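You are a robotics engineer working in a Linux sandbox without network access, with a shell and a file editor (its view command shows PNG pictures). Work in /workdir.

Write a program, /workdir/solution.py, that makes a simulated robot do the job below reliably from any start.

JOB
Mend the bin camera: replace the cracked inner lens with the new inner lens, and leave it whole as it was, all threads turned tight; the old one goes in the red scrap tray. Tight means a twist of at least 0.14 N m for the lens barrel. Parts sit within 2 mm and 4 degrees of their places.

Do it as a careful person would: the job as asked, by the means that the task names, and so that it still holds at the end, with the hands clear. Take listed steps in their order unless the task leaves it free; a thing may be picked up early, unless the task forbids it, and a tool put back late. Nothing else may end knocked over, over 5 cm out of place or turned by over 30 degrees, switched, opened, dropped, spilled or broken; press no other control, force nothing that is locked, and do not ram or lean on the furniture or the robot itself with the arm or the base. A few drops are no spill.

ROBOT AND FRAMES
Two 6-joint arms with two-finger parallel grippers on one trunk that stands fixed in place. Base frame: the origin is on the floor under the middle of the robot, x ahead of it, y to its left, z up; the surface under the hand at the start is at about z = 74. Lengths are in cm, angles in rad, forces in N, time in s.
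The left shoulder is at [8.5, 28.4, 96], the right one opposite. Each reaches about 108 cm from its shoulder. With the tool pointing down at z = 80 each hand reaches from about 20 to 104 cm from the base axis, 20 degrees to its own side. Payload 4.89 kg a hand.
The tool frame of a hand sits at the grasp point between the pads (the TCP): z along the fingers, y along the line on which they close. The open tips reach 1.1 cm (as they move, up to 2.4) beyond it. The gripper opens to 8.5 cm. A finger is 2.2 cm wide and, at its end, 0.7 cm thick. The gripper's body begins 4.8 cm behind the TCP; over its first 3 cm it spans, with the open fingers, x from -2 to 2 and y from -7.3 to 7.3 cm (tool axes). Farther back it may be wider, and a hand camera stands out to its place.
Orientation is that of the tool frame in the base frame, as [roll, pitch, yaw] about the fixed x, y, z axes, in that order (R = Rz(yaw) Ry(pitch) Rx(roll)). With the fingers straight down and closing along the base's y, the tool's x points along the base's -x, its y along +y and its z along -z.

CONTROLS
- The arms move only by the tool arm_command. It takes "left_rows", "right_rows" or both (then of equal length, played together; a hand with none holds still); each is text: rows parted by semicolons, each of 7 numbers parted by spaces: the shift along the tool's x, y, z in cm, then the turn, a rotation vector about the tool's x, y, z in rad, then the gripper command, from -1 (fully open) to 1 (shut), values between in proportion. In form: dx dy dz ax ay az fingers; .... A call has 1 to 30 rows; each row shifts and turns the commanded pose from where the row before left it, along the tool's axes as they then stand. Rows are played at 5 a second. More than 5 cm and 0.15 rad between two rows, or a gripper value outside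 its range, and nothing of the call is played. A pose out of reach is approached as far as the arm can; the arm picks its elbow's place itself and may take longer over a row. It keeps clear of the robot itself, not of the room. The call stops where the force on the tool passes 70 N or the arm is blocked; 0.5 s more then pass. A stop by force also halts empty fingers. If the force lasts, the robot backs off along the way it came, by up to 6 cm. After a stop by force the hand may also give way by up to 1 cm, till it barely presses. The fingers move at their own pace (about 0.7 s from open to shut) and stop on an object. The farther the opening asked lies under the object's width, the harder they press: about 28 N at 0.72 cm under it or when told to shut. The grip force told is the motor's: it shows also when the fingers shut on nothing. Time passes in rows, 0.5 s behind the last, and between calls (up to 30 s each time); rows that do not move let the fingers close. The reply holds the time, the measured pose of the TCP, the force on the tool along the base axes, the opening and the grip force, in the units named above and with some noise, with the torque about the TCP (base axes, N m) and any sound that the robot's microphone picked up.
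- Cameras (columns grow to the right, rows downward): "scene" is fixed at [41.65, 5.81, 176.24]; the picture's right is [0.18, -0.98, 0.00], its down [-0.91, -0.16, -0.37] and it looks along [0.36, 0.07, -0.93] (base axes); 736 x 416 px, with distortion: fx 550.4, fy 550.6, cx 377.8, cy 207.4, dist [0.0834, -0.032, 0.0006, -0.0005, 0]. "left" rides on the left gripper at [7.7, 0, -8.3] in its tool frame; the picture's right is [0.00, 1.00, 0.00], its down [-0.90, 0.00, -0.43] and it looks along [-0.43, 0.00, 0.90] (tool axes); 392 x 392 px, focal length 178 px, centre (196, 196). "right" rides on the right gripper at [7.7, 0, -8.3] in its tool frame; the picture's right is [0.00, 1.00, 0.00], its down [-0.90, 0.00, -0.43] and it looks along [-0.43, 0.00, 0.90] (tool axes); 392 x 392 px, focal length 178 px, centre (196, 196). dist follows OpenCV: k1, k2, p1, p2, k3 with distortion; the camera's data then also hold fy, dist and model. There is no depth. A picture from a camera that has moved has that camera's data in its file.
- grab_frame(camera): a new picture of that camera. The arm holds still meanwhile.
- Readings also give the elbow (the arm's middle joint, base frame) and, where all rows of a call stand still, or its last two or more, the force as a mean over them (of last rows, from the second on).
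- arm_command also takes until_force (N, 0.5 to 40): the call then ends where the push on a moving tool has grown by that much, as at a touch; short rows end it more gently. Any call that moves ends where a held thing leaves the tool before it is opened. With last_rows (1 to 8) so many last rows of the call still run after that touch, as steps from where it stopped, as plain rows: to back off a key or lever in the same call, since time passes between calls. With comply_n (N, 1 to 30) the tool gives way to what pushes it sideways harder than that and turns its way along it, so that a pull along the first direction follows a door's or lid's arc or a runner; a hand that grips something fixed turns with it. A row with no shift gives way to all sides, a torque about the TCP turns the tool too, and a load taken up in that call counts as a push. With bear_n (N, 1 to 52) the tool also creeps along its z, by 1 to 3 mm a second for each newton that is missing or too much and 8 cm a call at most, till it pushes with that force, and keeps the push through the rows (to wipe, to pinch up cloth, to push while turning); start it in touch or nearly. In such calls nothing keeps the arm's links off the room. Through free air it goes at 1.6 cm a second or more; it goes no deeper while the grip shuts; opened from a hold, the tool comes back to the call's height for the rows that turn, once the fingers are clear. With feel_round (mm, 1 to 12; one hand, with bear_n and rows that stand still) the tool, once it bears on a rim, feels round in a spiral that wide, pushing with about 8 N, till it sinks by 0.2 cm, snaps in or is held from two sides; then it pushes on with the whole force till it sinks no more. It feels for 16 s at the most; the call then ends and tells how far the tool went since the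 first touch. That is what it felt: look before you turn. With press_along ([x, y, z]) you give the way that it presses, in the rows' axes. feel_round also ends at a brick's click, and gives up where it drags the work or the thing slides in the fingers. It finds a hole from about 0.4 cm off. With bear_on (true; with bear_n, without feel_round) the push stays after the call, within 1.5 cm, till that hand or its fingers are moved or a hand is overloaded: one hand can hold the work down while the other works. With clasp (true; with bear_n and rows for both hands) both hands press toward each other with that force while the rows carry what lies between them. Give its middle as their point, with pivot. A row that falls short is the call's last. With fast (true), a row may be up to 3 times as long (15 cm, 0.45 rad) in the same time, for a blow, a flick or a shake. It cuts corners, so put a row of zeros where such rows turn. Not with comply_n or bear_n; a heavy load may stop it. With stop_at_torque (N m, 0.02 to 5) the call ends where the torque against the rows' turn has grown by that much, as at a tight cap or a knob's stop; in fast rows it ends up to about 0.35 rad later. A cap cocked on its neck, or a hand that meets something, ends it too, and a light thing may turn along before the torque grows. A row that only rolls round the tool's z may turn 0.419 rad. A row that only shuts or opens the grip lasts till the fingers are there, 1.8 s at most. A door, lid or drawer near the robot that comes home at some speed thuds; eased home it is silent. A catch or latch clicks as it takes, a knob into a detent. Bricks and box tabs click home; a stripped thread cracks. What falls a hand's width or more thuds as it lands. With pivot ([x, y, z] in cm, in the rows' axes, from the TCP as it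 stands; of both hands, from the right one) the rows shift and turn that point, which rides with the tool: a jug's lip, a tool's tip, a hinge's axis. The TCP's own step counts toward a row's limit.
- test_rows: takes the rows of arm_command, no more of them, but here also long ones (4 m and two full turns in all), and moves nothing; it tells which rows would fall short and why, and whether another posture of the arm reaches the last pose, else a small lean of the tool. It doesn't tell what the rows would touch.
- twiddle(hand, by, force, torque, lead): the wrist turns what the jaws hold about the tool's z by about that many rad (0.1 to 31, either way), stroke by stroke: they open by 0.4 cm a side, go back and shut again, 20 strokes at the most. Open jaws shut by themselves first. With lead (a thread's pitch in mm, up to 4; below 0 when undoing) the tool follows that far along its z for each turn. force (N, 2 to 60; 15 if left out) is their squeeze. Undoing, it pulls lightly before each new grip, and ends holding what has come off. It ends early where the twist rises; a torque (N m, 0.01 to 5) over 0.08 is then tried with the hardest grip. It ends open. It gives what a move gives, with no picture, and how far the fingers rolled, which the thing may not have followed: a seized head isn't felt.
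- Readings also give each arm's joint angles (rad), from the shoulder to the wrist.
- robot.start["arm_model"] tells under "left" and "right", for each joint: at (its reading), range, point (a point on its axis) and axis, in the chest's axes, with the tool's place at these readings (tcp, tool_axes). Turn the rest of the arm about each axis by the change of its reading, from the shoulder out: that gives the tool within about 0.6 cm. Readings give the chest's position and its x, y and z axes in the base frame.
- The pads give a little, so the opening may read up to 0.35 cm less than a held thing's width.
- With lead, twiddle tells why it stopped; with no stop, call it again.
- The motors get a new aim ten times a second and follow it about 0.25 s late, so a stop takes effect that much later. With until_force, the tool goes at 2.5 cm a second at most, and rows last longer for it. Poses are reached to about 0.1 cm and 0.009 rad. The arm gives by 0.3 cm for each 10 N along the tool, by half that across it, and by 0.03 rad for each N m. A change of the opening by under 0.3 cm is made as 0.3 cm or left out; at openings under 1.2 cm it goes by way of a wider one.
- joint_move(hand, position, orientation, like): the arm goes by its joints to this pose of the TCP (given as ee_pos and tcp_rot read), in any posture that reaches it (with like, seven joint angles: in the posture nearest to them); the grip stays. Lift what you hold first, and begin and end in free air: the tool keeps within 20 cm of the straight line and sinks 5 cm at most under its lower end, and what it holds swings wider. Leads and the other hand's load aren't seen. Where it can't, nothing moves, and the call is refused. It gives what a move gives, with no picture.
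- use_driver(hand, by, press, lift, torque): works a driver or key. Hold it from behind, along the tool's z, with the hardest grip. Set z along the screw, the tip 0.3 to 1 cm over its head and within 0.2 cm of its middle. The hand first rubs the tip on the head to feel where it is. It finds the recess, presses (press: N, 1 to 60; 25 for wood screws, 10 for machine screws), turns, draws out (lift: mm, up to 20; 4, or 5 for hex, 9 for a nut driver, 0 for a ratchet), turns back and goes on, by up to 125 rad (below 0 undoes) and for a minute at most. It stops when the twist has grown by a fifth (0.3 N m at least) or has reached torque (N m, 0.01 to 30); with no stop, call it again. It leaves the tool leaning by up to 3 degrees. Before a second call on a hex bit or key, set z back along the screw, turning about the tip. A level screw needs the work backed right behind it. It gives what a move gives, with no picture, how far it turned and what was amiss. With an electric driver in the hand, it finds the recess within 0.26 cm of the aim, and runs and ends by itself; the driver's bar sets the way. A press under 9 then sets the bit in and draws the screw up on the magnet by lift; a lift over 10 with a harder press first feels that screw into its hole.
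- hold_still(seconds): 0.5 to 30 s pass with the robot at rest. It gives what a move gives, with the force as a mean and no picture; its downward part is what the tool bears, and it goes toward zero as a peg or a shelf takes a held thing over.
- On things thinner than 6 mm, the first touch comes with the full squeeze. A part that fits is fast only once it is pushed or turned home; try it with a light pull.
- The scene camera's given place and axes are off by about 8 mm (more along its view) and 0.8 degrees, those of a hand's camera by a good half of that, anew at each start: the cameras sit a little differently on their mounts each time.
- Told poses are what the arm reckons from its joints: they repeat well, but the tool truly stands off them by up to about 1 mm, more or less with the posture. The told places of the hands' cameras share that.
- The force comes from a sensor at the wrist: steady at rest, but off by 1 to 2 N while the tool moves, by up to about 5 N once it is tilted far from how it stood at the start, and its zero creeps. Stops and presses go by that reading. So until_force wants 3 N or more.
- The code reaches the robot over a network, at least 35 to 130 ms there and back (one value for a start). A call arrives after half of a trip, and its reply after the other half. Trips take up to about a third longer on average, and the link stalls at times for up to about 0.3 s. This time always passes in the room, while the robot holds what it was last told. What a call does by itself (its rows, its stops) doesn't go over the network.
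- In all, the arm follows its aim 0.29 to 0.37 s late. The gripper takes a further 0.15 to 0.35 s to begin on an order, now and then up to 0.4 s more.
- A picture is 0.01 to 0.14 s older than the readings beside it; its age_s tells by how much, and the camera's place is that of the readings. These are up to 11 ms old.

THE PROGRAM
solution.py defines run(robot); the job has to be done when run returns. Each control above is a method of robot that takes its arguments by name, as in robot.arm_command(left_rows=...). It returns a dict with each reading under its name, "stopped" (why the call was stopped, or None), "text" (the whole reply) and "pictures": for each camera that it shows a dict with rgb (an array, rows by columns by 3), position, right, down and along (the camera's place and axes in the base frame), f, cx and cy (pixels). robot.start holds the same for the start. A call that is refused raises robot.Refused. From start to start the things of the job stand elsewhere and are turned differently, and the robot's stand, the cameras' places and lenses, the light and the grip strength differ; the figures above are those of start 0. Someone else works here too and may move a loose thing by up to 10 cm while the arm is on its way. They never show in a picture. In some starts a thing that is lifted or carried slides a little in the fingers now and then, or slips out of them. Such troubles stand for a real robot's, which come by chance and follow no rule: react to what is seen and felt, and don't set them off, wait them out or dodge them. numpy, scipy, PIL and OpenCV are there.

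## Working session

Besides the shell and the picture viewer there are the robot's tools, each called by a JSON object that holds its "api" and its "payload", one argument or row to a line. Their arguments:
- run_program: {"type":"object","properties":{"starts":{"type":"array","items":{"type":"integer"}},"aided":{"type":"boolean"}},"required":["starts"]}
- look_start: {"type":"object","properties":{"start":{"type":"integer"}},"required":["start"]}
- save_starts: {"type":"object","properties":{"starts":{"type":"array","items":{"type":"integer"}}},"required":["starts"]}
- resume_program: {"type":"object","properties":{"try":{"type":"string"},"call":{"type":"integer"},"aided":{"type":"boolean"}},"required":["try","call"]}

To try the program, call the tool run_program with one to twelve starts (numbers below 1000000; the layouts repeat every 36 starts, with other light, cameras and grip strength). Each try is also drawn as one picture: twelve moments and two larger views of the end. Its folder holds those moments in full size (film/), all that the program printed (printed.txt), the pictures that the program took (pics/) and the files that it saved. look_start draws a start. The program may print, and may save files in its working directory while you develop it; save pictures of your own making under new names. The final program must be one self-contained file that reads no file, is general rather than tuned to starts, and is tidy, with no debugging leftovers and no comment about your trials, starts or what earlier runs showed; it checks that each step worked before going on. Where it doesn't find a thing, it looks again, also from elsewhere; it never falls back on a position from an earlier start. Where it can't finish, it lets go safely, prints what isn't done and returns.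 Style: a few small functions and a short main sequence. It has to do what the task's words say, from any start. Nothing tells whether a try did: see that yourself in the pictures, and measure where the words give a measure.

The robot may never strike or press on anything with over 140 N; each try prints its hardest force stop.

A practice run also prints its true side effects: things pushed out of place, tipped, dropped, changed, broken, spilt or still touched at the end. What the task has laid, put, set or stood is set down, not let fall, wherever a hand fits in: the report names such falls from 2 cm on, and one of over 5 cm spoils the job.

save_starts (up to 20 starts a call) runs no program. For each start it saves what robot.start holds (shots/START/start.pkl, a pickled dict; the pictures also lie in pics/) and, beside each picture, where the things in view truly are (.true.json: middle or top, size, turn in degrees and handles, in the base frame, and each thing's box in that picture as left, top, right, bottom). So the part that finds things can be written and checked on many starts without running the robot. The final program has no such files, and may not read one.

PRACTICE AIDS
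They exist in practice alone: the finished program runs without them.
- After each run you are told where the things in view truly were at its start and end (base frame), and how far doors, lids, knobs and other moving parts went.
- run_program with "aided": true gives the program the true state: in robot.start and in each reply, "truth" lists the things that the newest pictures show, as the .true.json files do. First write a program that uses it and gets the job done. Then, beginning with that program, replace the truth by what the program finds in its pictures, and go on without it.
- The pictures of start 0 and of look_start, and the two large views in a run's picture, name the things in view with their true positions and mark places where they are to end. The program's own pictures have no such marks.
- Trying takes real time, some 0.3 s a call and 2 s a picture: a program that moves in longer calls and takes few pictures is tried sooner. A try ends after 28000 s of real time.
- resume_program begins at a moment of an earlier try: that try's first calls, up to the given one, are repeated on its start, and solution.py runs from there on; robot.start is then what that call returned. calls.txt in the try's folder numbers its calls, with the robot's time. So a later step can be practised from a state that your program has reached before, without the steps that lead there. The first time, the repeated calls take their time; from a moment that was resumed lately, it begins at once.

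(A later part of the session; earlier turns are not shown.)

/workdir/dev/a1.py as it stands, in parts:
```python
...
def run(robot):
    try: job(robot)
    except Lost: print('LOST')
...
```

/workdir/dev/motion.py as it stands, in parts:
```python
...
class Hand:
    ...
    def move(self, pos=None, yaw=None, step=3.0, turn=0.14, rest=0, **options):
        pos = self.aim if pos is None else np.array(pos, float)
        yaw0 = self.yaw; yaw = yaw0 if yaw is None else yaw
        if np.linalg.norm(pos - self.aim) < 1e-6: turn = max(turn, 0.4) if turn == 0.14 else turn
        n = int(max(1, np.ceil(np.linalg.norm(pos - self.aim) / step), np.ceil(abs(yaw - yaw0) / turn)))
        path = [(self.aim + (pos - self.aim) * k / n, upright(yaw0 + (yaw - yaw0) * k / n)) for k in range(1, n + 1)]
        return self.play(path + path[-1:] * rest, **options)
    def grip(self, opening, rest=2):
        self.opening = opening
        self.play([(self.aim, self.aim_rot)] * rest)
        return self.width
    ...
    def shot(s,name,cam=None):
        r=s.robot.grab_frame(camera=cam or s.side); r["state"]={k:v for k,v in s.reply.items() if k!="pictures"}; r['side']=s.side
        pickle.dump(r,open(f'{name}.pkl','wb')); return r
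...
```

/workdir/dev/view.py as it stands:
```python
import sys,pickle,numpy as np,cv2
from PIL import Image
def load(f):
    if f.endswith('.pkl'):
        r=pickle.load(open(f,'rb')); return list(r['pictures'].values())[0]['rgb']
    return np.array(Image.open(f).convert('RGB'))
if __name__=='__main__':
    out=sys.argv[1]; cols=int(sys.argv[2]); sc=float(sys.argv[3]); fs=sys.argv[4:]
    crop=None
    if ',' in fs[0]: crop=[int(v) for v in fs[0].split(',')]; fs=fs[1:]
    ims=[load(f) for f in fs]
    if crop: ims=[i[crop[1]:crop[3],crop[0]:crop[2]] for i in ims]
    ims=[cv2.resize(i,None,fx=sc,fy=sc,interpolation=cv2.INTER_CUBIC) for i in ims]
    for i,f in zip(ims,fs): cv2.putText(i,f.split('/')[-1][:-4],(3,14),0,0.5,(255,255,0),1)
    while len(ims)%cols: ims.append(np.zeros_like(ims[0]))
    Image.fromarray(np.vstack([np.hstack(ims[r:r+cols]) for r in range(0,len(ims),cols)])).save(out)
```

```bash
cd /workdir; grep -c MOVED runs/012_*/printed.txt; sed -n '/grip inner lens/,/do 1/p' runs/012_start4/printed.txt | cut -c1-190 | tail -32; python3 - <<'EOF'
import re,glob
for f in sorted(glob.glob('runs/012_*/printed.txt')):
    ref={}
    for l in open(f):
        m=re.match(r'\s+(gripped|lifted|arrived|overseat|overstack) (.*?) \[(.*?)\] tilt (\d+)',l)
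        if m:
            v=[float(x) for x in m[3].split()]
            if m[1]=='gripped' or m[2] not in ref: ref[m[2]]=v
            elif max(abs(a-b) for a,b in zip(v,ref[m[2]]))>0.15 or int(m[4])>1: print(f[5:16],l.strip()[:90],ref[m[2]])
EOF
```

```text
runs/012_start1/printed.txt:1
runs/012_start2/printed.txt:0
runs/012_start3/printed.txt:0
runs/012_start4/printed.txt:1
runs/012_start6/printed.txt:0
runs/012_start8/printed.txt:0
> l grip inner lens t 211.5 [72.19, 18.87, 76.8] yaw -0.00 e [-0.01  0.17 -0.15] [-2  2  0] F [0.3, -0.3, 0.4] M [0.03, 0.03, 0.0] w 3.55  
     gripped inner lens [-0.01  0.03  1.9 ] tilt 0 yaw -22.0 at [72.2, 18.9, 74.9]
     lifted inner lens [-0.1   0.03  1.9 ] tilt 0 yaw -22.0 at [72.3, 18.9, 83.9]
     overseat inner lens [-0.06 -0.02  1.94] tilt 0 yaw -22.0 at [77.6, 0.2, 81.4]
> l seat t 220.6 [77.49, 0.01, 82.18] yaw -0.00 e [ 0.09  0.21 -0.  ] [-2  2  0] F [0.6, 0.1, 1.0] M [-0.02, 0.08, 0.0] w 3.55 stopped in row 10 (left hand): the force on the tool changed by
     seated inner lens [-0.01 -0.01  1.98] tilt 0 yaw -22.0 at [77.5, 0.0, 80.2]
> l grip light filter t 233.2 [65.89, -10.73, 76.99] yaw -0.00 e [-0.01  0.17  0.04] [-2  2  0] F [0.1, -0.3, 0.7] M [0.03, 0.0, 0.01] w 3.6  
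     gripped iris ring [-0.01  0.03  2.09] tilt 0 yaw -90.0 at [65.9, -10.7, 74.9]
     gripped outer lens [-0.01  0.03  0.79] tilt 0 yaw -90.0 at [65.9, -10.7, 76.2]
     gripped light filter [-0.01  0.03 -0.51] tilt 0 yaw -90.0 at [65.9, -10.7, 77.5]
     lifted iris ring [ 0.04 -0.03  2.05] tilt 0 yaw -90.0 at [65.9, -10.7, 83.9]
     lifted outer lens [ 0.04 -0.03  0.75] tilt 0 yaw -90.0 at [65.9, -10.7, 85.2]
     lifted light filter [ 0.04 -0.03 -0.55] tilt 0 yaw -90.0 at [65.9, -10.7, 86.5]
     overseat iris ring [0.04 0.02 2.12] tilt 0 yaw -90.0 at [77.5, 0.3, 82.6]
     overseat outer lens [0.04 0.02 0.82] tilt 0 yaw -90.0 at [77.5, 0.3, 83.9]
     overseat light filter [ 0.04  0.02 -0.48] tilt 0 yaw -90.0 at [77.5, 0.3, 85.2]
> l seat t 242.1 [77.53, -0.06, 83.63] yaw -0.00 e [ 0.03  0.24 -0.  ] [-2  2  0] F [0.3, -0.4, 0.7] M [0.05, 0.0, -0.01] w 3.6 stopped in row 11 (left hand): the force on the tool changed b
     seated iris ring [-0.07  0.06  2.13] tilt 0 yaw -90.0 at [77.6, 0.0, 81.5]
     seated outer lens [-0.07  0.06  0.83] tilt 0 yaw -90.0 at [77.6, 0.0, 82.8]
     seated light filter [-0.07  0.06 -0.47] tilt 0 yaw -90.0 at [77.6, 0.0, 84.1]
> l grip lens barrel t 254.9 [66.05, 0.25, 79.35] yaw -0.00 e [-0.05  0.25  0.  ] [-2  2  0] F [0.3, -0.1, 0.3] M [0.0, 0.03, 0.0] w 4.44  
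     gripped lens barrel [-0.05  0.05  1.95] tilt 0 yaw -16.0 at [66.1, 0.3, 77.4]
     lifted lens barrel [-0.04  0.06  5.01] tilt 1 yaw -15.0 at [66.1, 0.3, 86.0]
     overstack lens barrel [ 0.64 -0.05  4.82] tilt 12 yaw 122.0 at [78.0, -0.1, 86.2]
> l barrel down t 264.2 [76.98, 0.39, 89.7] yaw 2.40 e [-0.02  0.29 -0.  ] [-3  0 -2] F [0.0, -0.2, 0.8] M [0.01, 0.01, 0.0] w 4.44 stopped in row 8 (left hand): the force on the tool change
     down lens barrel [ 0.56 -0.01  4.9 ] tilt 12 yaw 122.0 at [77.4, 0.0, 84.8]
> l do 0 t 271.2 [77.48, 0.26, 89.62] yaw -2.40 e [-0.02  0.26 -0.  ] [-2  1  3] F [0.0, -0.3, 0.0] M [-0.03, 0.02, -0.02] w 4.44  
     . lens barrel [ 0.62 -0.04  4.82] tilt 11 yaw -153.0 at [77.9, 0.7, 84.8]
> l do 1 t 283.8 [77.48, 0.26, 89.54] yaw -2.40 e [-0.02  0.26 -0.  ] [-2  5  1] F [-0.2, 0.1, -0.2] M [-0.04, -0.04, -0.02] w 0.0  
012_start2/ lifted inner lens [-15.02  24.51  16.58] tilt 0 yaw 104.0 at [95.7, 33.8, 74.9] [-15.02, 24.48, 7.44]
012_start2/ arrived inner lens [-47.63  35.27   8.39] tilt 0 yaw 104.0 at [95.7, 33.8, 74.9] [-15.02, 24.48, 7.44]
012_start4/ lifted lens barrel [-0.04  0.06  5.01] tilt 1 yaw -15.0 at [66.1, 0.3, 86.0] [-0.05, 0.05, 1.95]
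012_start4/ overstack lens barrel [ 0.64 -0.05  4.82] tilt 12 yaw 122.0 at [78.0, -0.1, 86.2] [-0.05, 0.05, 1.95]
```

```bash
cd /workdir && grep -h MOVED runs/012_*/printed.txt; ls runs/012_start4/*.pkl | xargs -n1 basename | tr '\n' ' '; python3 - <<'EOF'
import glob,sys,subprocess
fs=[]
for s in (1,2,3,4,6,8):
    d=f'runs/012_start{s}/'
    g=sorted(glob.glob(d+'*.pkl'))
    pick=lambda t,k=0:[f for f in g if t in f][k]
    fs+=[pick('barrel'),pick('stack',2),pick('pre',1),pick('gripped',1),pick('overseat'),pick('overstack')]
subprocess.run(['python3','dev/view.py','pics/v.png','6','2','120,140,280,300']+fs)
EOF
```

```text
    MOVED cracked inner lens [61.  20.9 74.9] [64.3 25.7 74.9]
    MOVED cracked inner lens [64.  11.1 74.9] [58.8  8.  74.9]
01_survey.pkl 02_barrel.pkl 03_barrel.pkl 04_barrel.pkl 05_lifted.pkl 06_arrived.pkl 07_released.pkl 08_stack.pkl 09_stack.pkl 10_stack.pkl 11_pre.pkl 12_gripped.pkl 13_lifted.pkl 14_arrived.pkl 15_released.pkl 16_pre.pkl 17_gripped.pkl 18_lifted.pkl 19_arrived.pkl 20_released.pkl 21_pre.pkl 22_pre.pkl 23_gripped.pkl 24_lifted.pkl 25_arrived.pkl 26_released.pkl 27_pre.pkl 28_gripped.pkl 29_lifted.pkl 30_overseat.pkl 31_seated.pkl 32_pre.pkl 33_gripped.pkl 34_lifted.pkl 35_overseat.pkl 36_seated.pkl 37_pre.pkl 38_gripped.pkl 39_lifted.pkl 40_overstack.pkl 41_down.pkl 42_end.pkl 43_end.pkl 
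```

View /workdir/pics/v.png

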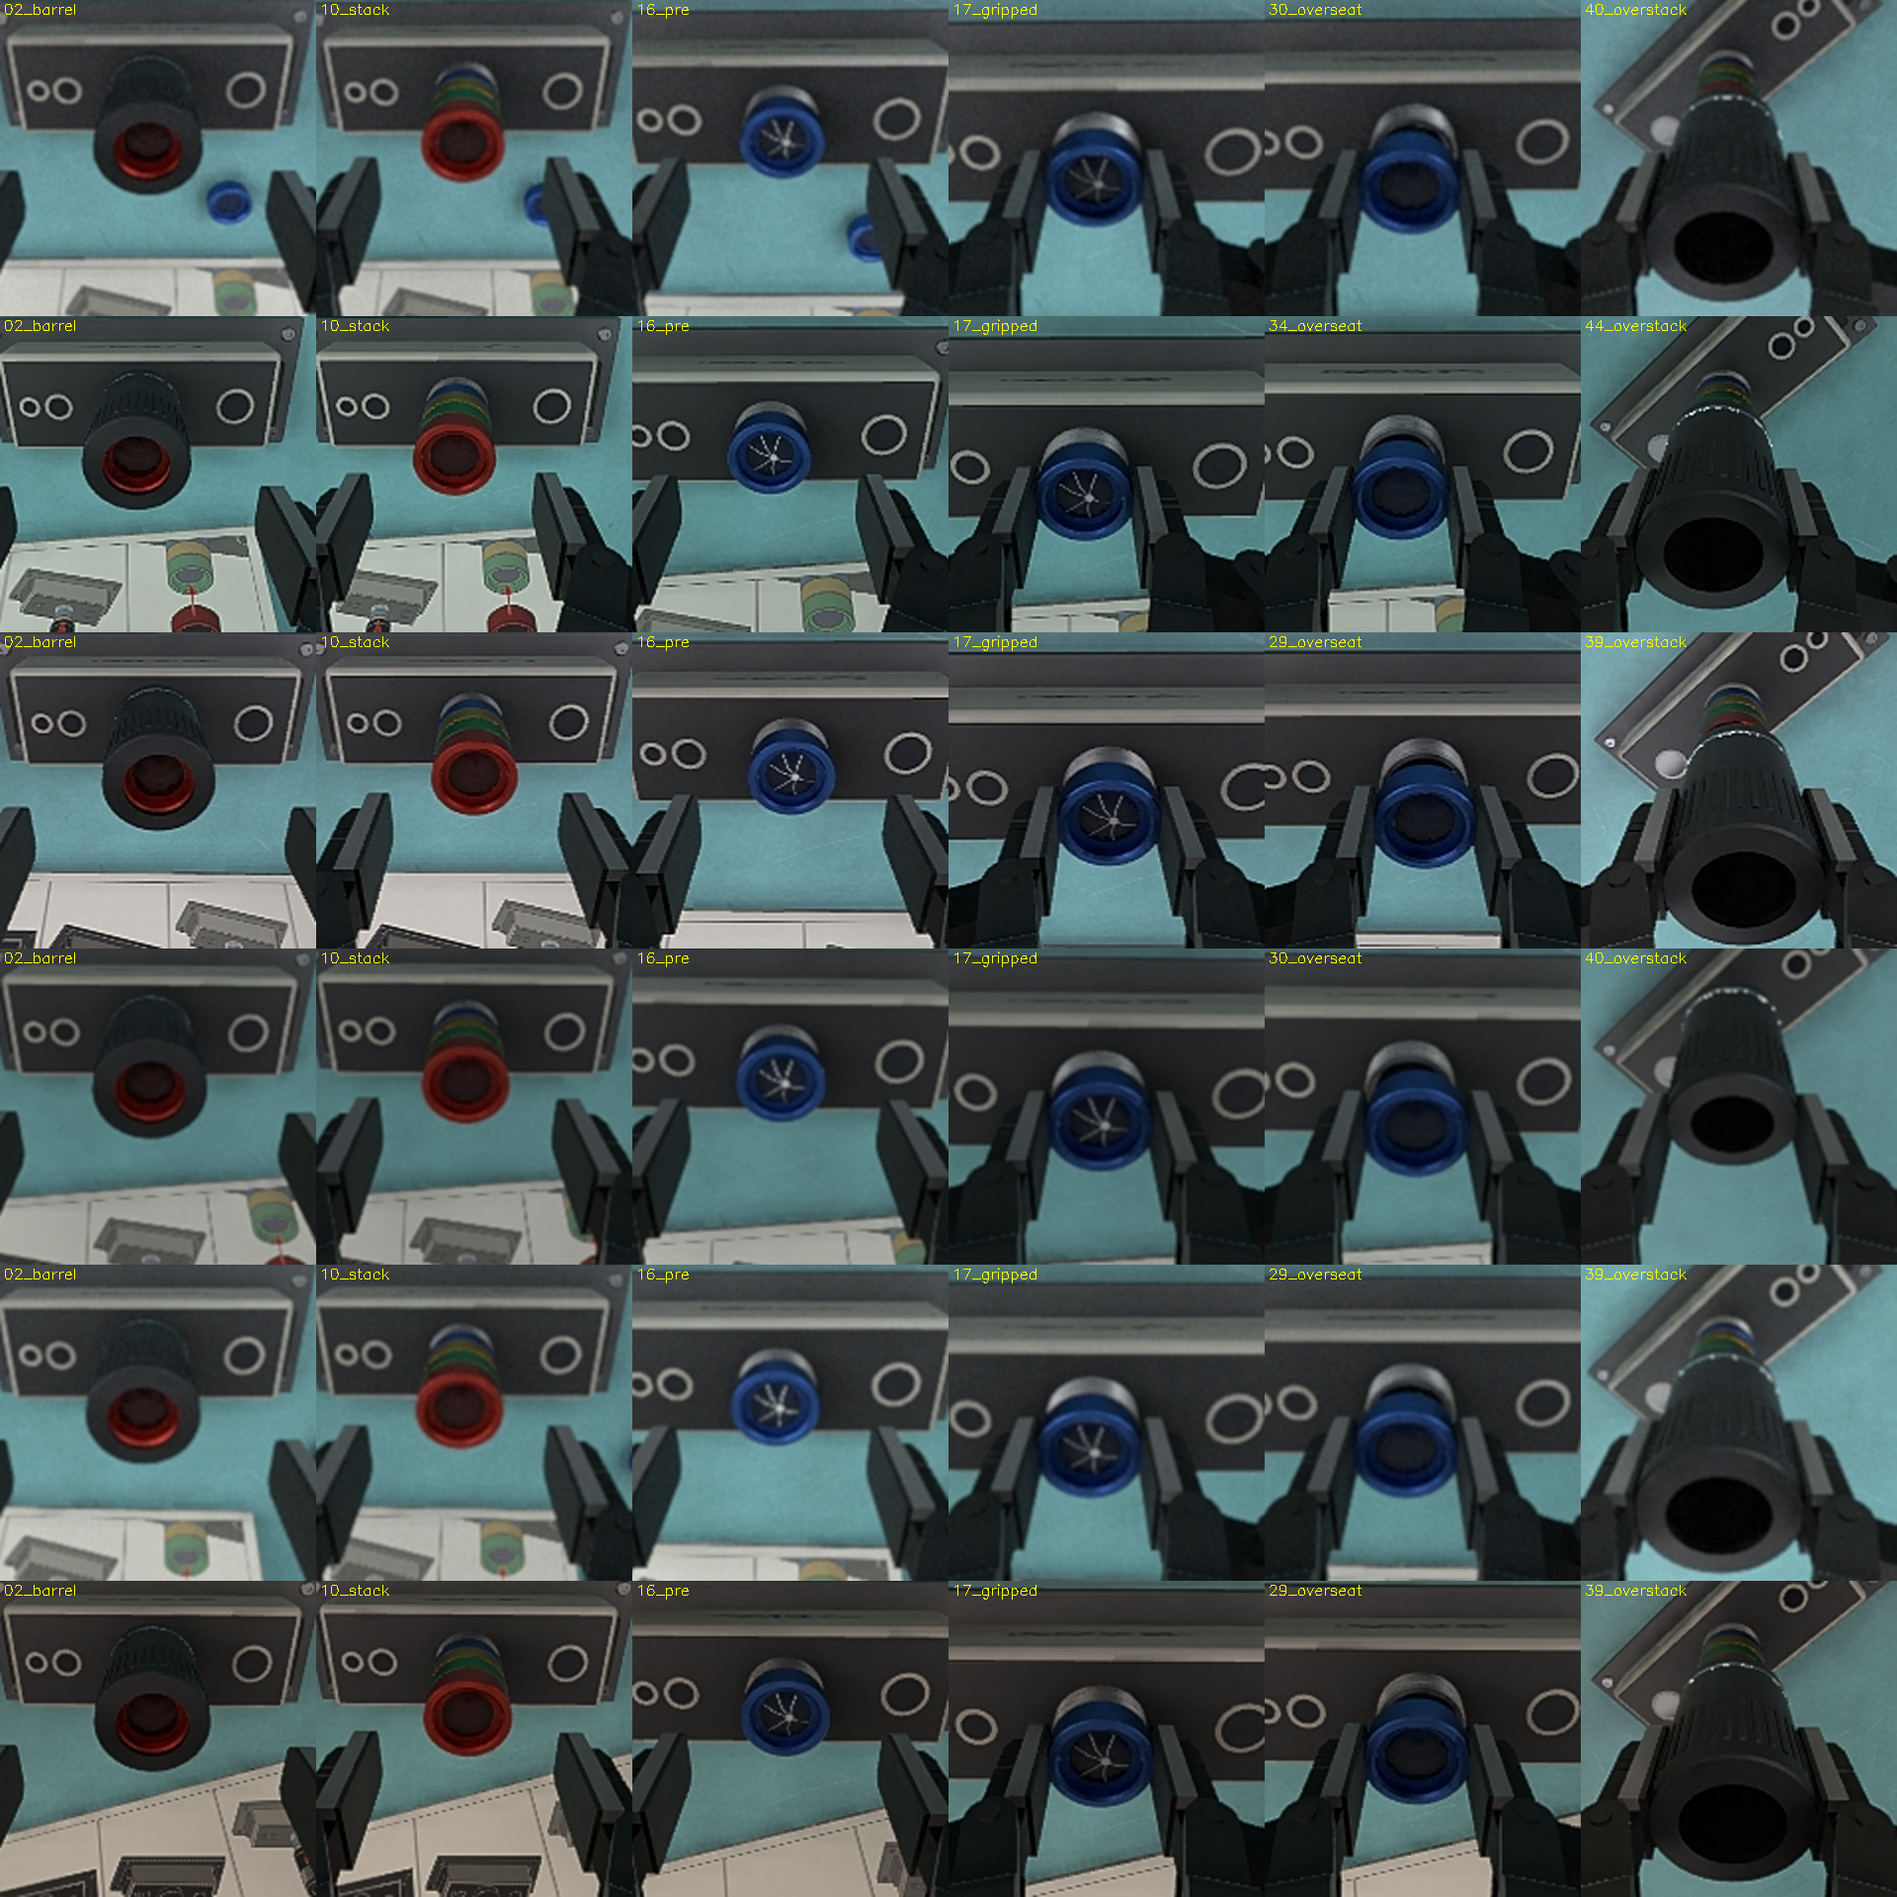

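```bash
cd /workdir && cat > dev/e7.py <<'EOF'
def run(robot):
    H=Hand(robot,'left')
    cam=robot.start['pictures']['scene']; c=cam['position']
    p=np.array([60,15,102.]); d=p-c; az=np.arctan2(d[1],d[0])
    print(az)
    H.move(p,0)
    for k,y in enumerate((az+np.pi/2,az+np.pi/2+0.7,az,az-np.pi/2)):
        y=(y+np.pi)%(2*np.pi)-np.pi
        y=np.clip(y,-2.9,2.6)
        H.move(yaw=y); H.shot(f's{k}','scene')
        if k==2:
            H.grip(5.0); H.shot('s4','scene'); H.grip(3.6); H.shot('s5','scene'); H.grip(8.5)
EOF
cat dev/motion.py dev/e7.py > solution.py
```

```text
(no output)
```

{"api": "run_program", "payload": {
  "starts": [7],
  "aided": true
}}

```text
start 7: the program ran to its end; ended at 13 s after 14 calls; force stops 0; side effects: none; picture: runs/013_start7/film.png
truly, at the start (base frame, cm): inner lens middle [87.0, -12.3, 74.9], turned -100.0 degrees; light filter middle [77.5, -5.0, 84.1], turned -90.0 degrees; lens barrel middle [77.5, -5.0, 82.0], turned -90.0 degrees; red scrap tray top [80.5, -40.0, 74.4], turned 90.0 degrees; scrap tray middle [80.5, -40.0, 75.5], turned -90.0 degrees
truly, at the end (base frame, cm): inner lens middle [87.0, -12.3, 74.9], turned -100.0 degrees; light filter middle [77.5, -5.0, 84.1], turned -90.0 degrees; lens barrel middle [77.5, -5.0, 82.0], turned -90.0 degrees; red scrap tray top [80.5, -40.0, 74.4], turned 90.0 degrees; scrap tray middle [80.5, -40.0, 75.5], turned -90.0 degrees
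-1.192230046678464
```

```bash
cd /workdir && cat > dev/ortho.py <<'EOF'
import pickle,numpy as np,cv2,glob,sys
from scipy.spatial.transform import Rotation
from PIL import Image
def proj(p,X):
    d=X-p['position']; x=d@p['right']; y=d@p['down']; z=d@p['along']; x=x/z;y=y/z
    if 'dist' in p:
        k1,k2,p1,p2,k3=p['dist']; r=x*x+y*y; s=1+k1*r+k2*r*r+k3*r**3
        x,y=x*s+2*p1*x*y+p2*(r+2*x*x),y*s+p1*(r+2*y*y)+2*p2*x*y
    return p['f']*x+p['cx']-.5,p.get('fy',p['f'])*y+p['cy']-.5
if __name__=='__main__':
    d=sorted(glob.glob('runs/*start7'))[-1]; out=[]
    for n,ax in (('s0',0),('s3',0),('s2',1),('s4',1)):
        r=pickle.load(open(f'{d}/{n}.pkl','rb')); p=r['pictures']['scene']; s=r['state']
        R=Rotation.from_euler('xyz',s['left_tcp_rot']).as_matrix(); t=np.array(s['left_ee_pos'])
        a,z=np.meshgrid(np.arange(-13,13,1/18),np.arange(-24,5,1/18))
        u,v=proj(p,t+a[...,None]*R[:,ax]+z[...,None]*R[:,2])
        im=cv2.remap(p['rgb'],u.astype('f4'),v.astype('f4'),cv2.INTER_CUBIC)
        im=(255*(im/255.)**0.6).astype('u1')
        for x in range(-12,13,2):
            cv2.line(im,((x+13)*18,0),((x+13)*18,999),(255,255,0) if x==0 else (0,120,255),1); cv2.putText(im,str(x),((x+13)*18,515),0,.4,(255,0,0))
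        for zz in range(-22,5,2):
            cv2.line(im,(0,(zz+24)*18),(999,(zz+24)*18),(255,255,0) if zz==0 else (0,120,255),1); cv2.putText(im,str(zz),(0,(zz+24)*18),0,.4,(255,0,0))
        out.append(im)
    Image.fromarray(np.hstack(out)).save('pics/v.png')
EOF
python3 dev/ortho.py
```

```text
(no output)
```

View /workdir/pics/v.png

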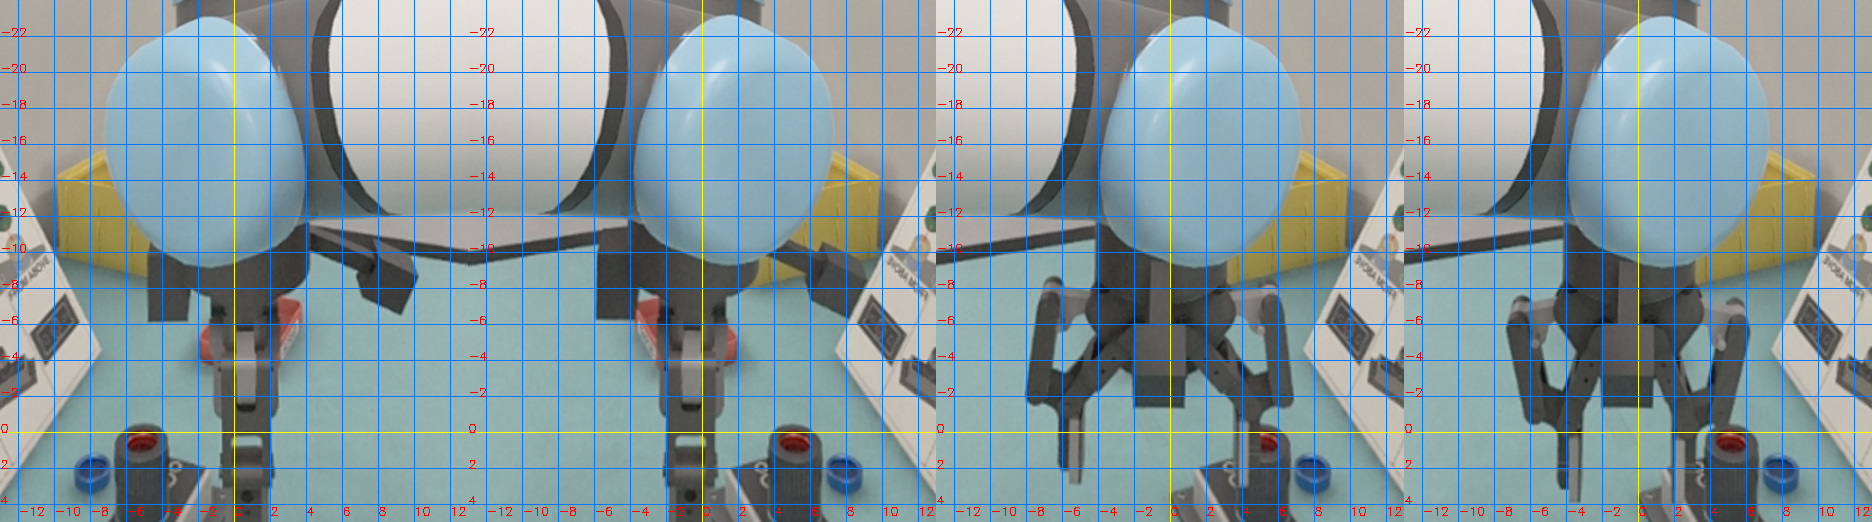

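```bash
cd /workdir; ls; ls dev; ls runs; cat dev/motion.py; cat dev/a1.py; cat dev/view.py; cat dev/ortho.py; nproc; free -g
```

```text
dev
pics
runs
shots
solution.py
start0
a1.py
base.py
e1.py
e2.py
e3.py
e4.py
e5.py
e6.py
e7.py
motion.py
ortho.py
view.py
004_start0
005_start0
006_start0
007_start0
008_start0
009_start0
010_start0
011_start0
012_start1
012_start2
012_start3
012_start4
012_start6
012_start8
013_start7
import numpy as np, pickle, os
from scipy.spatial.transform import Rotation

UP = np.array([0.0, 0.0, 1.0])
def upright(yaw):
    return Rotation.from_euler("xyz", [np.pi, 0.0, np.pi + yaw]).as_matrix()

class Hand:
    def __init__(self, robot, side):
        self.robot, self.side, self.reply = robot, side, robot.start
        self.opening = 8.5
        self.aim, self.aim_rot = self.pos, self.rot
        self.root = np.array(robot.start["arm_model"][side]["point"][0][:2])
    def read(self, name): return np.array(self.reply[f"{self.side}_{name}"], float)
    @property
    def pos(self): return self.read("ee_pos")
    @property
    def rot(self): return Rotation.from_euler("xyz", self.read("tcp_rot")).as_matrix()
    @property
    def yaw(self): return float(np.arctan2(-self.aim_rot[1, 0], -self.aim_rot[0, 0]))
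    @property
    def width(self): return float(self.read("grip_width"))
    def reaches(self, p, margin=0.5):
        span = 10 + np.sqrt(max(81.7**2 - (p[2] + 24.2 - 96)**2, 0))
        return np.linalg.norm(np.array(p[:2]) - self.root) < np.hypot(span, 13.4) - margin
    def play(self, path, **options):
        for first in range(0, len(path), 30):
            part = [(self.aim, self.aim_rot)] + path[first:first + 30]
            rows = [[*(r0.T @ (p1 - p0)), *Rotation.from_matrix(r0.T @ r1).as_rotvec(), 1 - self.opening / 4.25]
                    for (p0, r0), (p1, r1) in zip(part, part[1:])]
            text = ";".join(" ".join(f"{v:.6f}" for v in row) for row in rows)
            self.reply = self.robot.arm_command(**{f"{self.side}_rows": text}, **options)
            if self.reply["stopped"]:
                self.aim, self.aim_rot = self.nearest(part)
                return self.reply["stopped"]
            self.aim, self.aim_rot = part[-1]
        return None
    def nearest(self, part):
        best = None
        for (p0, r0), (p1, r1) in zip(part, part[1:]):
            step = np.r_[p1 - p0, 10 * Rotation.from_matrix(r0.T @ r1).as_rotvec()]
            off = np.r_[self.pos - p0, 10 * Rotation.from_matrix(r0.T @ self.rot).as_rotvec()]
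            share = np.clip(off @ step / (step @ step + 1e-12), 0, 1)
            miss = np.linalg.norm(off - share * step)
            if best is None or miss < best[0]:
                best = miss, p0 + share * step[:3], r0 @ Rotation.from_rotvec(share * step[3:] / 10).as_matrix()
        return best[1:]
    def move(self, pos=None, yaw=None, step=3.0, turn=0.14, rest=0, **options):
        pos = self.aim if pos is None else np.array(pos, float)
        yaw0 = self.yaw; yaw = yaw0 if yaw is None else yaw
        if np.linalg.norm(pos - self.aim) < 1e-6: turn = max(turn, 0.4) if turn == 0.14 else turn
        n = int(max(1, np.ceil(np.linalg.norm(pos - self.aim) / step), np.ceil(abs(yaw - yaw0) / turn)))
        path = [(self.aim + (pos - self.aim) * k / n, upright(yaw0 + (yaw - yaw0) * k / n)) for k in range(1, n + 1)]
        return self.play(path + path[-1:] * rest, **options)
    def grip(self, opening, rest=2):
        self.opening = opening
        self.play([(self.aim, self.aim_rot)] * rest)
        return self.width
    def show(s,tag=''):
        L=s.reply;k=s.side
        std=('clock','left_','right_','chest','left joints','right joints','stopped','stops so far')
        ex=[l for l in L['text'].split('\n') if not l.startswith(std)]
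        e=s.pos-s.aim; r=Rotation.from_matrix(s.rot@s.aim_rot.T).as_rotvec()
        print('>',k[0],tag,'t',L['clock'],L[k+'_ee_pos'],'yaw %.2f'%s.yaw,'e',np.round(e,2),np.round(r*1000).astype(int),'F',L[k+'_contact_force'],'M',L[k+'_moment'],'w',L[k+'_grip_width'],(L['stopped'] or '')[:90],ex or '')
    def shot(s,name,cam=None):
        r=s.robot.grab_frame(camera=cam or s.side); r["state"]={k:v for k,v in s.reply.items() if k!="pictures"}; r['side']=s.side
        pickle.dump(r,open(f'{name}.pkl','wb')); return r
def things(r):
    return {x['name']:x for x in r['truth']}
TIP={3.6:2.27,4.6:2.17}
KNOWN={}
N=[0]
def see(H,tag):
    N[0]+=1
    T=things(H.shot(f'{N[0]:02d}_{tag}')); KNOWN.update(T); return T
def where(n): t=KNOWN[n]; return np.array(t.get('centre',t.get('top')))
def inhand(H,names,tag):
    T=things(H.reply) if tag.startswith('.') else see(H,tag)
    for n in names:
        if n in T: print('    ',tag,n,np.round(H.rot.T@(np.array(T[n]['centre'])-H.pos),2),'tilt',T[n]['tilt'],'yaw',T[n]['yaw'], 'at',T[n]['centre'])
        else: print('    ',tag,n,'not seen')
class Lost(Exception): pass
def carry(H,names,*pts,**kw):
    for p in pts:
        if H.move(p,**kw):
            H.show('STOPPED'); H.reply=H.robot.hold_still(seconds=2); H.show('after'); inhand(H,names,'lost'); raise Lost()
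def park(H):
    H.move([H.aim[0],H.aim[1],max(H.aim[2],90)]); H.move([45,np.sign(H.root[1])*48,105],0)
def spot(hands,near,avoid):
    best=None
    for x in np.arange(50,near[0]-11,1.0):
        for y in np.arange(-30,40,1.0):
            if not all(h.reaches([x,y,90],3) for h in hands): continue
            if min(np.hypot(x-a[0],y-a[1]) for a in avoid)<11: continue
            d=np.hypot(x-near[0],y-near[1])
            if best is None or d<best[0]: best=d,x,y
    return np.array(best[1:])
def setdown(H,names,xy,z):
    carry(H,names,[*xy,H.aim[2]],[*xy,z+1.0])
    inhand(H,names,'arrived')
    H.move([*xy,z-0.6],step=0.1,until_force=3); H.show('set')
    H.grip(6.0); inhand(H,names,'released')
    H.move([*xy,88])
def pick(H,name,names,z,high):
    H.grip(6.5)
    H.move([*H.aim[:2],max(high,H.aim[2])])
    for k in range(5):
        p=where(name)
        H.move([*p[:2],high],0); H.move([*p[:2],z+3]); see(H,'pre')
        if np.allclose(p,where(name),atol=0.15): break
        print('    MOVED',name,p,where(name)); H.move([*p[:2],high])
    H.move([*p[:2],z],step=0.5,until_force=5); H.grip(0); H.show('grip '+name); inhand(H,names,'gripped')
    carry(H,names,[*p[:2],high],step=1.5); inhand(H,names,'lifted')
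def seat(H,names,b,z):
    carry(H,names,[*b,H.aim[2]],[*b,z+1.2])
    inhand(H,names,'overseat')
    off=where(names[0])[:2]-b
    H.move([*(H.aim[:2]-off),z+0.7])
    H.move([*H.aim[:2],z-0.6],step=0.1,until_force=4); H.show('seat'); 
    H.grip(5.0); inhand(H,names,'seated'); H.move([*H.aim[:2],90])
def run(robot):
    try: job(robot)
    except Lost: print('LOST')
def job(robot):
    KNOWN.update(things(robot.start))
    b=where('lens barrel')[:2]
    hs=sorted([Hand(robot,'left'),Hand(robot,'right')],key=lambda h:np.linalg.norm(h.root-b))
    H,O=hs; park(O)
    H.move([b[0]-10,b[1],100],0); see(H,'survey'); H.move([*b,89],0)
    for yaw in (0,-2.0,2.0):
        H.move(yaw=yaw); see(H,'barrel')
    H.grip(6.0); H.move([*b,84.0],-2.4)
    H.show('at barrel')
    for k in range(9):
        H.grip(0); 
        z=H.aim[2]
        s=H.move([*b,z+0.1*4.8/6.283],2.4,turn=0.14,stop_at_torque=0.5 if k==0 else 0.2) if k==0 else None
        if k>0:
            path=[(H.aim,upright(y)) for y in np.linspace(-2.4,2.4,13)[1:]]
            s=H.play(path,stop_at_torque=0.2)
        H.show(f'undo {k}'); inhand(H,['lens barrel'],'.')
        z=H.aim[2]
        if k>=4:
            s=H.move([*b,z+0.5],step=0.1,until_force=5); H.show('pull')
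            if not s: break
            H.move([*b,z])
        H.grip(5.6); H.move(yaw=-2.4); H.move([*b,84.0+0.076*(k+1)])
    else: raise Lost()
    B=['lens barrel']
    carry(H,B,[*b,91.0],step=1.0); inhand(H,B,'lifted')
    avoid=[where('inner lens')]
    sb=spot([H],b,avoid); avoid.append(sb); sp=spot([H],b,avoid); avoid.append(sp)
    H.move(yaw=0)
    setdown(H,B,sb,74+84.0-78.65)
    H.move([*b,89]); 
    for yaw in (2.0,-2.0,0):
        H.move(yaw=yaw); see(H,'stack')
    P=['iris ring','outer lens','light filter']
    pick(H,'light filter',P,83.57,85)
    setdown(H,P,sp,83.57-80.63+74)
    C=['cracked inner lens']; L=['inner lens']
    pick(H,C[0],C,82.27,86)
    tray=where('red scrap tray')
    if H.reaches([*tray[:2],86],2): setdown(H,C,tray[:2],82.27-79.33+74.4)
    else:
        sc=spot([H,O],b,avoid); setdown(H,C,sc,82.27-79.33+74); park(H)
        pick(O,C[0],C,76.95,86); setdown(O,C,tray[:2],77.35); park(O)
    if not H.reaches([*where(L[0])[:2],86],2):
        park(H); pick(O,L[0],L,76.95,86); setdown(O,L,spot([H,O],b,avoid),76.95); park(O)
    pick(H,L[0],L,76.95,86); seat(H,L,b,82.27)
    pick(H,P[2],P,76.95,86); seat(H,P,b,83.57)
    pick(H,B[0],B,79.35,91)
    carry(H,B,[*b,91]); H.move(yaw=2.4); inhand(H,B,'overstack')
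    off=where(B[0])[:2]-b
    H.move([*(H.aim[:2]-off),90.9])
    H.move([*H.aim[:2],83.8],step=0.25,until_force=4); H.show('barrel down'); inhand(H,B,'down')
    z=H.aim[2]
    for k in range(9):
        H.grip(0)
        path=[(np.array([*b,z-0.08*(k+1)]),upright(2.4))]+[(np.array([*b,z-0.08*(k+1)]),upright(y)) for y in np.linspace(2.4,-2.4,25)[1:]]
        s=H.play(path,stop_at_torque=0.1); H.show(f'do {k}'); inhand(H,B,'.')
        if s: break
        H.grip(5.6); H.move(yaw=2.4)
    for k in range(12):
        if H.read('moment')[2]>0.22: break
        H.move(yaw=H.yaw-0.05,rest=2); H.show('tighten')
    H.grip(6.5); inhand(H,B,'end'); park(H); see(H,'end')
import sys,pickle,numpy as np,cv2
from PIL import Image
def load(f):
    if f.endswith('.pkl'):
        r=pickle.load(open(f,'rb')); return list(r['pictures'].values())[0]['rgb']
    return np.array(Image.open(f).convert('RGB'))
if __name__=='__main__':
    out=sys.argv[1]; cols=int(sys.argv[2]); sc=float(sys.argv[3]); fs=sys.argv[4:]
    crop=None
    if ',' in fs[0]: crop=[int(v) for v in fs[0].split(',')]; fs=fs[1:]
    ims=[load(f) for f in fs]
    if crop: ims=[i[crop[1]:crop[3],crop[0]:crop[2]] for i in ims]
    ims=[cv2.resize(i,None,fx=sc,fy=sc,interpolation=cv2.INTER_CUBIC) for i in ims]
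    for i,f in zip(ims,fs): cv2.putText(i,f.split('/')[-1][:-4],(3,14),0,0.5,(255,255,0),1)
    while len(ims)%cols: ims.append(np.zeros_like(ims[0]))
    Image.fromarray(np.vstack([np.hstack(ims[r:r+cols]) for r in range(0,len(ims),cols)])).save(out)
import pickle,numpy as np,cv2,glob,sys
from scipy.spatial.transform import Rotation
from PIL import Image
def proj(p,X):
    d=X-p['position']; x=d@p['right']; y=d@p['down']; z=d@p['along']; x=x/z;y=y/z
    if 'dist' in p:
        k1,k2,p1,p2,k3=p['dist']; r=x*x+y*y; s=1+k1*r+k2*r*r+k3*r**3
        x,y=x*s+2*p1*x*y+p2*(r+2*x*x),y*s+p1*(r+2*y*y)+2*p2*x*y
    return p['f']*x+p['cx']-.5,p.get('fy',p['f'])*y+p['cy']-.5
if __name__=='__main__':
    d=sorted(glob.glob('runs/*start7'))[-1]; out=[]
    for n,ax in (('s0',0),('s3',0),('s2',1),('s4',1)):
        r=pickle.load(open(f'{d}/{n}.pkl','rb')); p=r['pictures']['scene']; s=r['state']
        R=Rotation.from_euler('xyz',s['left_tcp_rot']).as_matrix(); t=np.array(s['left_ee_pos'])
        a,z=np.meshgrid(np.arange(-13,13,1/18),np.arange(-24,5,1/18))
        u,v=proj(p,t+a[...,None]*R[:,ax]+z[...,None]*R[:,2])
        im=cv2.remap(p['rgb'],u.astype('f4'),v.astype('f4'),cv2.INTER_CUBIC)
        im=(255*(im/255.)**0.6).astype('u1')
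        for x in range(-12,13,2):
            cv2.line(im,((x+13)*18,0),((x+13)*18,999),(255,255,0) if x==0 else (0,120,255),1); cv2.putText(im,str(x),((x+13)*18,515),0,.4,(255,0,0))
        for zz in range(-22,5,2):
            cv2.line(im,(0,(zz+24)*18),(999,(zz+24)*18),(255,255,0) if zz==0 else (0,120,255),1); cv2.putText(im,str(zz),(0,(zz+24)*18),0,.4,(255,0,0))
        out.append(im)
    Image.fromarray(np.hstack(out)).save('pics/v.png')
2
               total        used        free      shared  buff/cache   available
Mem:               3           0           3           0           0           3
Swap:              0           0           0
```

```bash
cd /workdir; ls runs/011_start0 runs/012_start1 runs/009_start0; python3 dev/view.py pics/v.png 4 1 runs/011_start0/{01,02,03,05,08,09,10,11,12,13,14,15}_*.pkl; python3 dev/view.py pics/v2.png 3 0.7 shots/{0,1,2,3,4,5,6,7,8,9,10,11}/pics/000_scene.png
```

```text
runs/009_start0:
c0.pkl
c1.pkl
c2.pkl
c3.pkl
c4.pkl
calls.txt
film
film.png
m0.pkl
m1.pkl
n0.pkl
n1.pkl
n2.pkl
n3.pkl
p0.pkl
p1.pkl
p2.pkl
p3.pkl
p4.pkl
pics
printed.txt
solution.py
x.pkl

runs/011_start0:
01_survey.pkl
02_barrel.pkl
03_barrel.pkl
04_barrel.pkl
05_lifted.pkl
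06_arrived.pkl
07_released.pkl
08_stack.pkl
09_stack.pkl
10_stack.pkl
11_pre.pkl
12_gripped.pkl
13_lifted.pkl
14_arrived.pkl
15_released.pkl
16_pre.pkl
17_gripped.pkl
18_lifted.pkl
19_arrived.pkl
20_released.pkl
21_pre.pkl
22_gripped.pkl
23_lost.pkl
calls.txt
film
film.png
pics
printed.txt
solution.py

runs/012_start1:
01_survey.pkl
02_barrel.pkl
03_barrel.pkl
04_barrel.pkl
05_lifted.pkl
06_arrived.pkl
07_released.pkl
08_stack.pkl
09_stack.pkl
10_stack.pkl
11_pre.pkl
12_gripped.pkl
13_lifted.pkl
14_arrived.pkl
15_released.pkl
16_pre.pkl
17_gripped.pkl
18_lifted.pkl
19_arrived.pkl
20_released.pkl
21_pre.pkl
22_pre.pkl
23_gripped.pkl
24_lifted.pkl
25_arrived.pkl
26_released.pkl
27_pre.pkl
28_gripped.pkl
29_lifted.pkl
30_overseat.pkl
31_seated.pkl
32_pre.pkl
33_gripped.pkl
34_lifted.pkl
35_overseat.pkl
36_seated.pkl
37_pre.pkl
38_gripped.pkl
39_lifted.pkl
40_overstack.pkl
41_down.pkl
42_end.pkl
43_end.pkl
calls.txt
film
film.png
pics
printed.txt
solution.py
```

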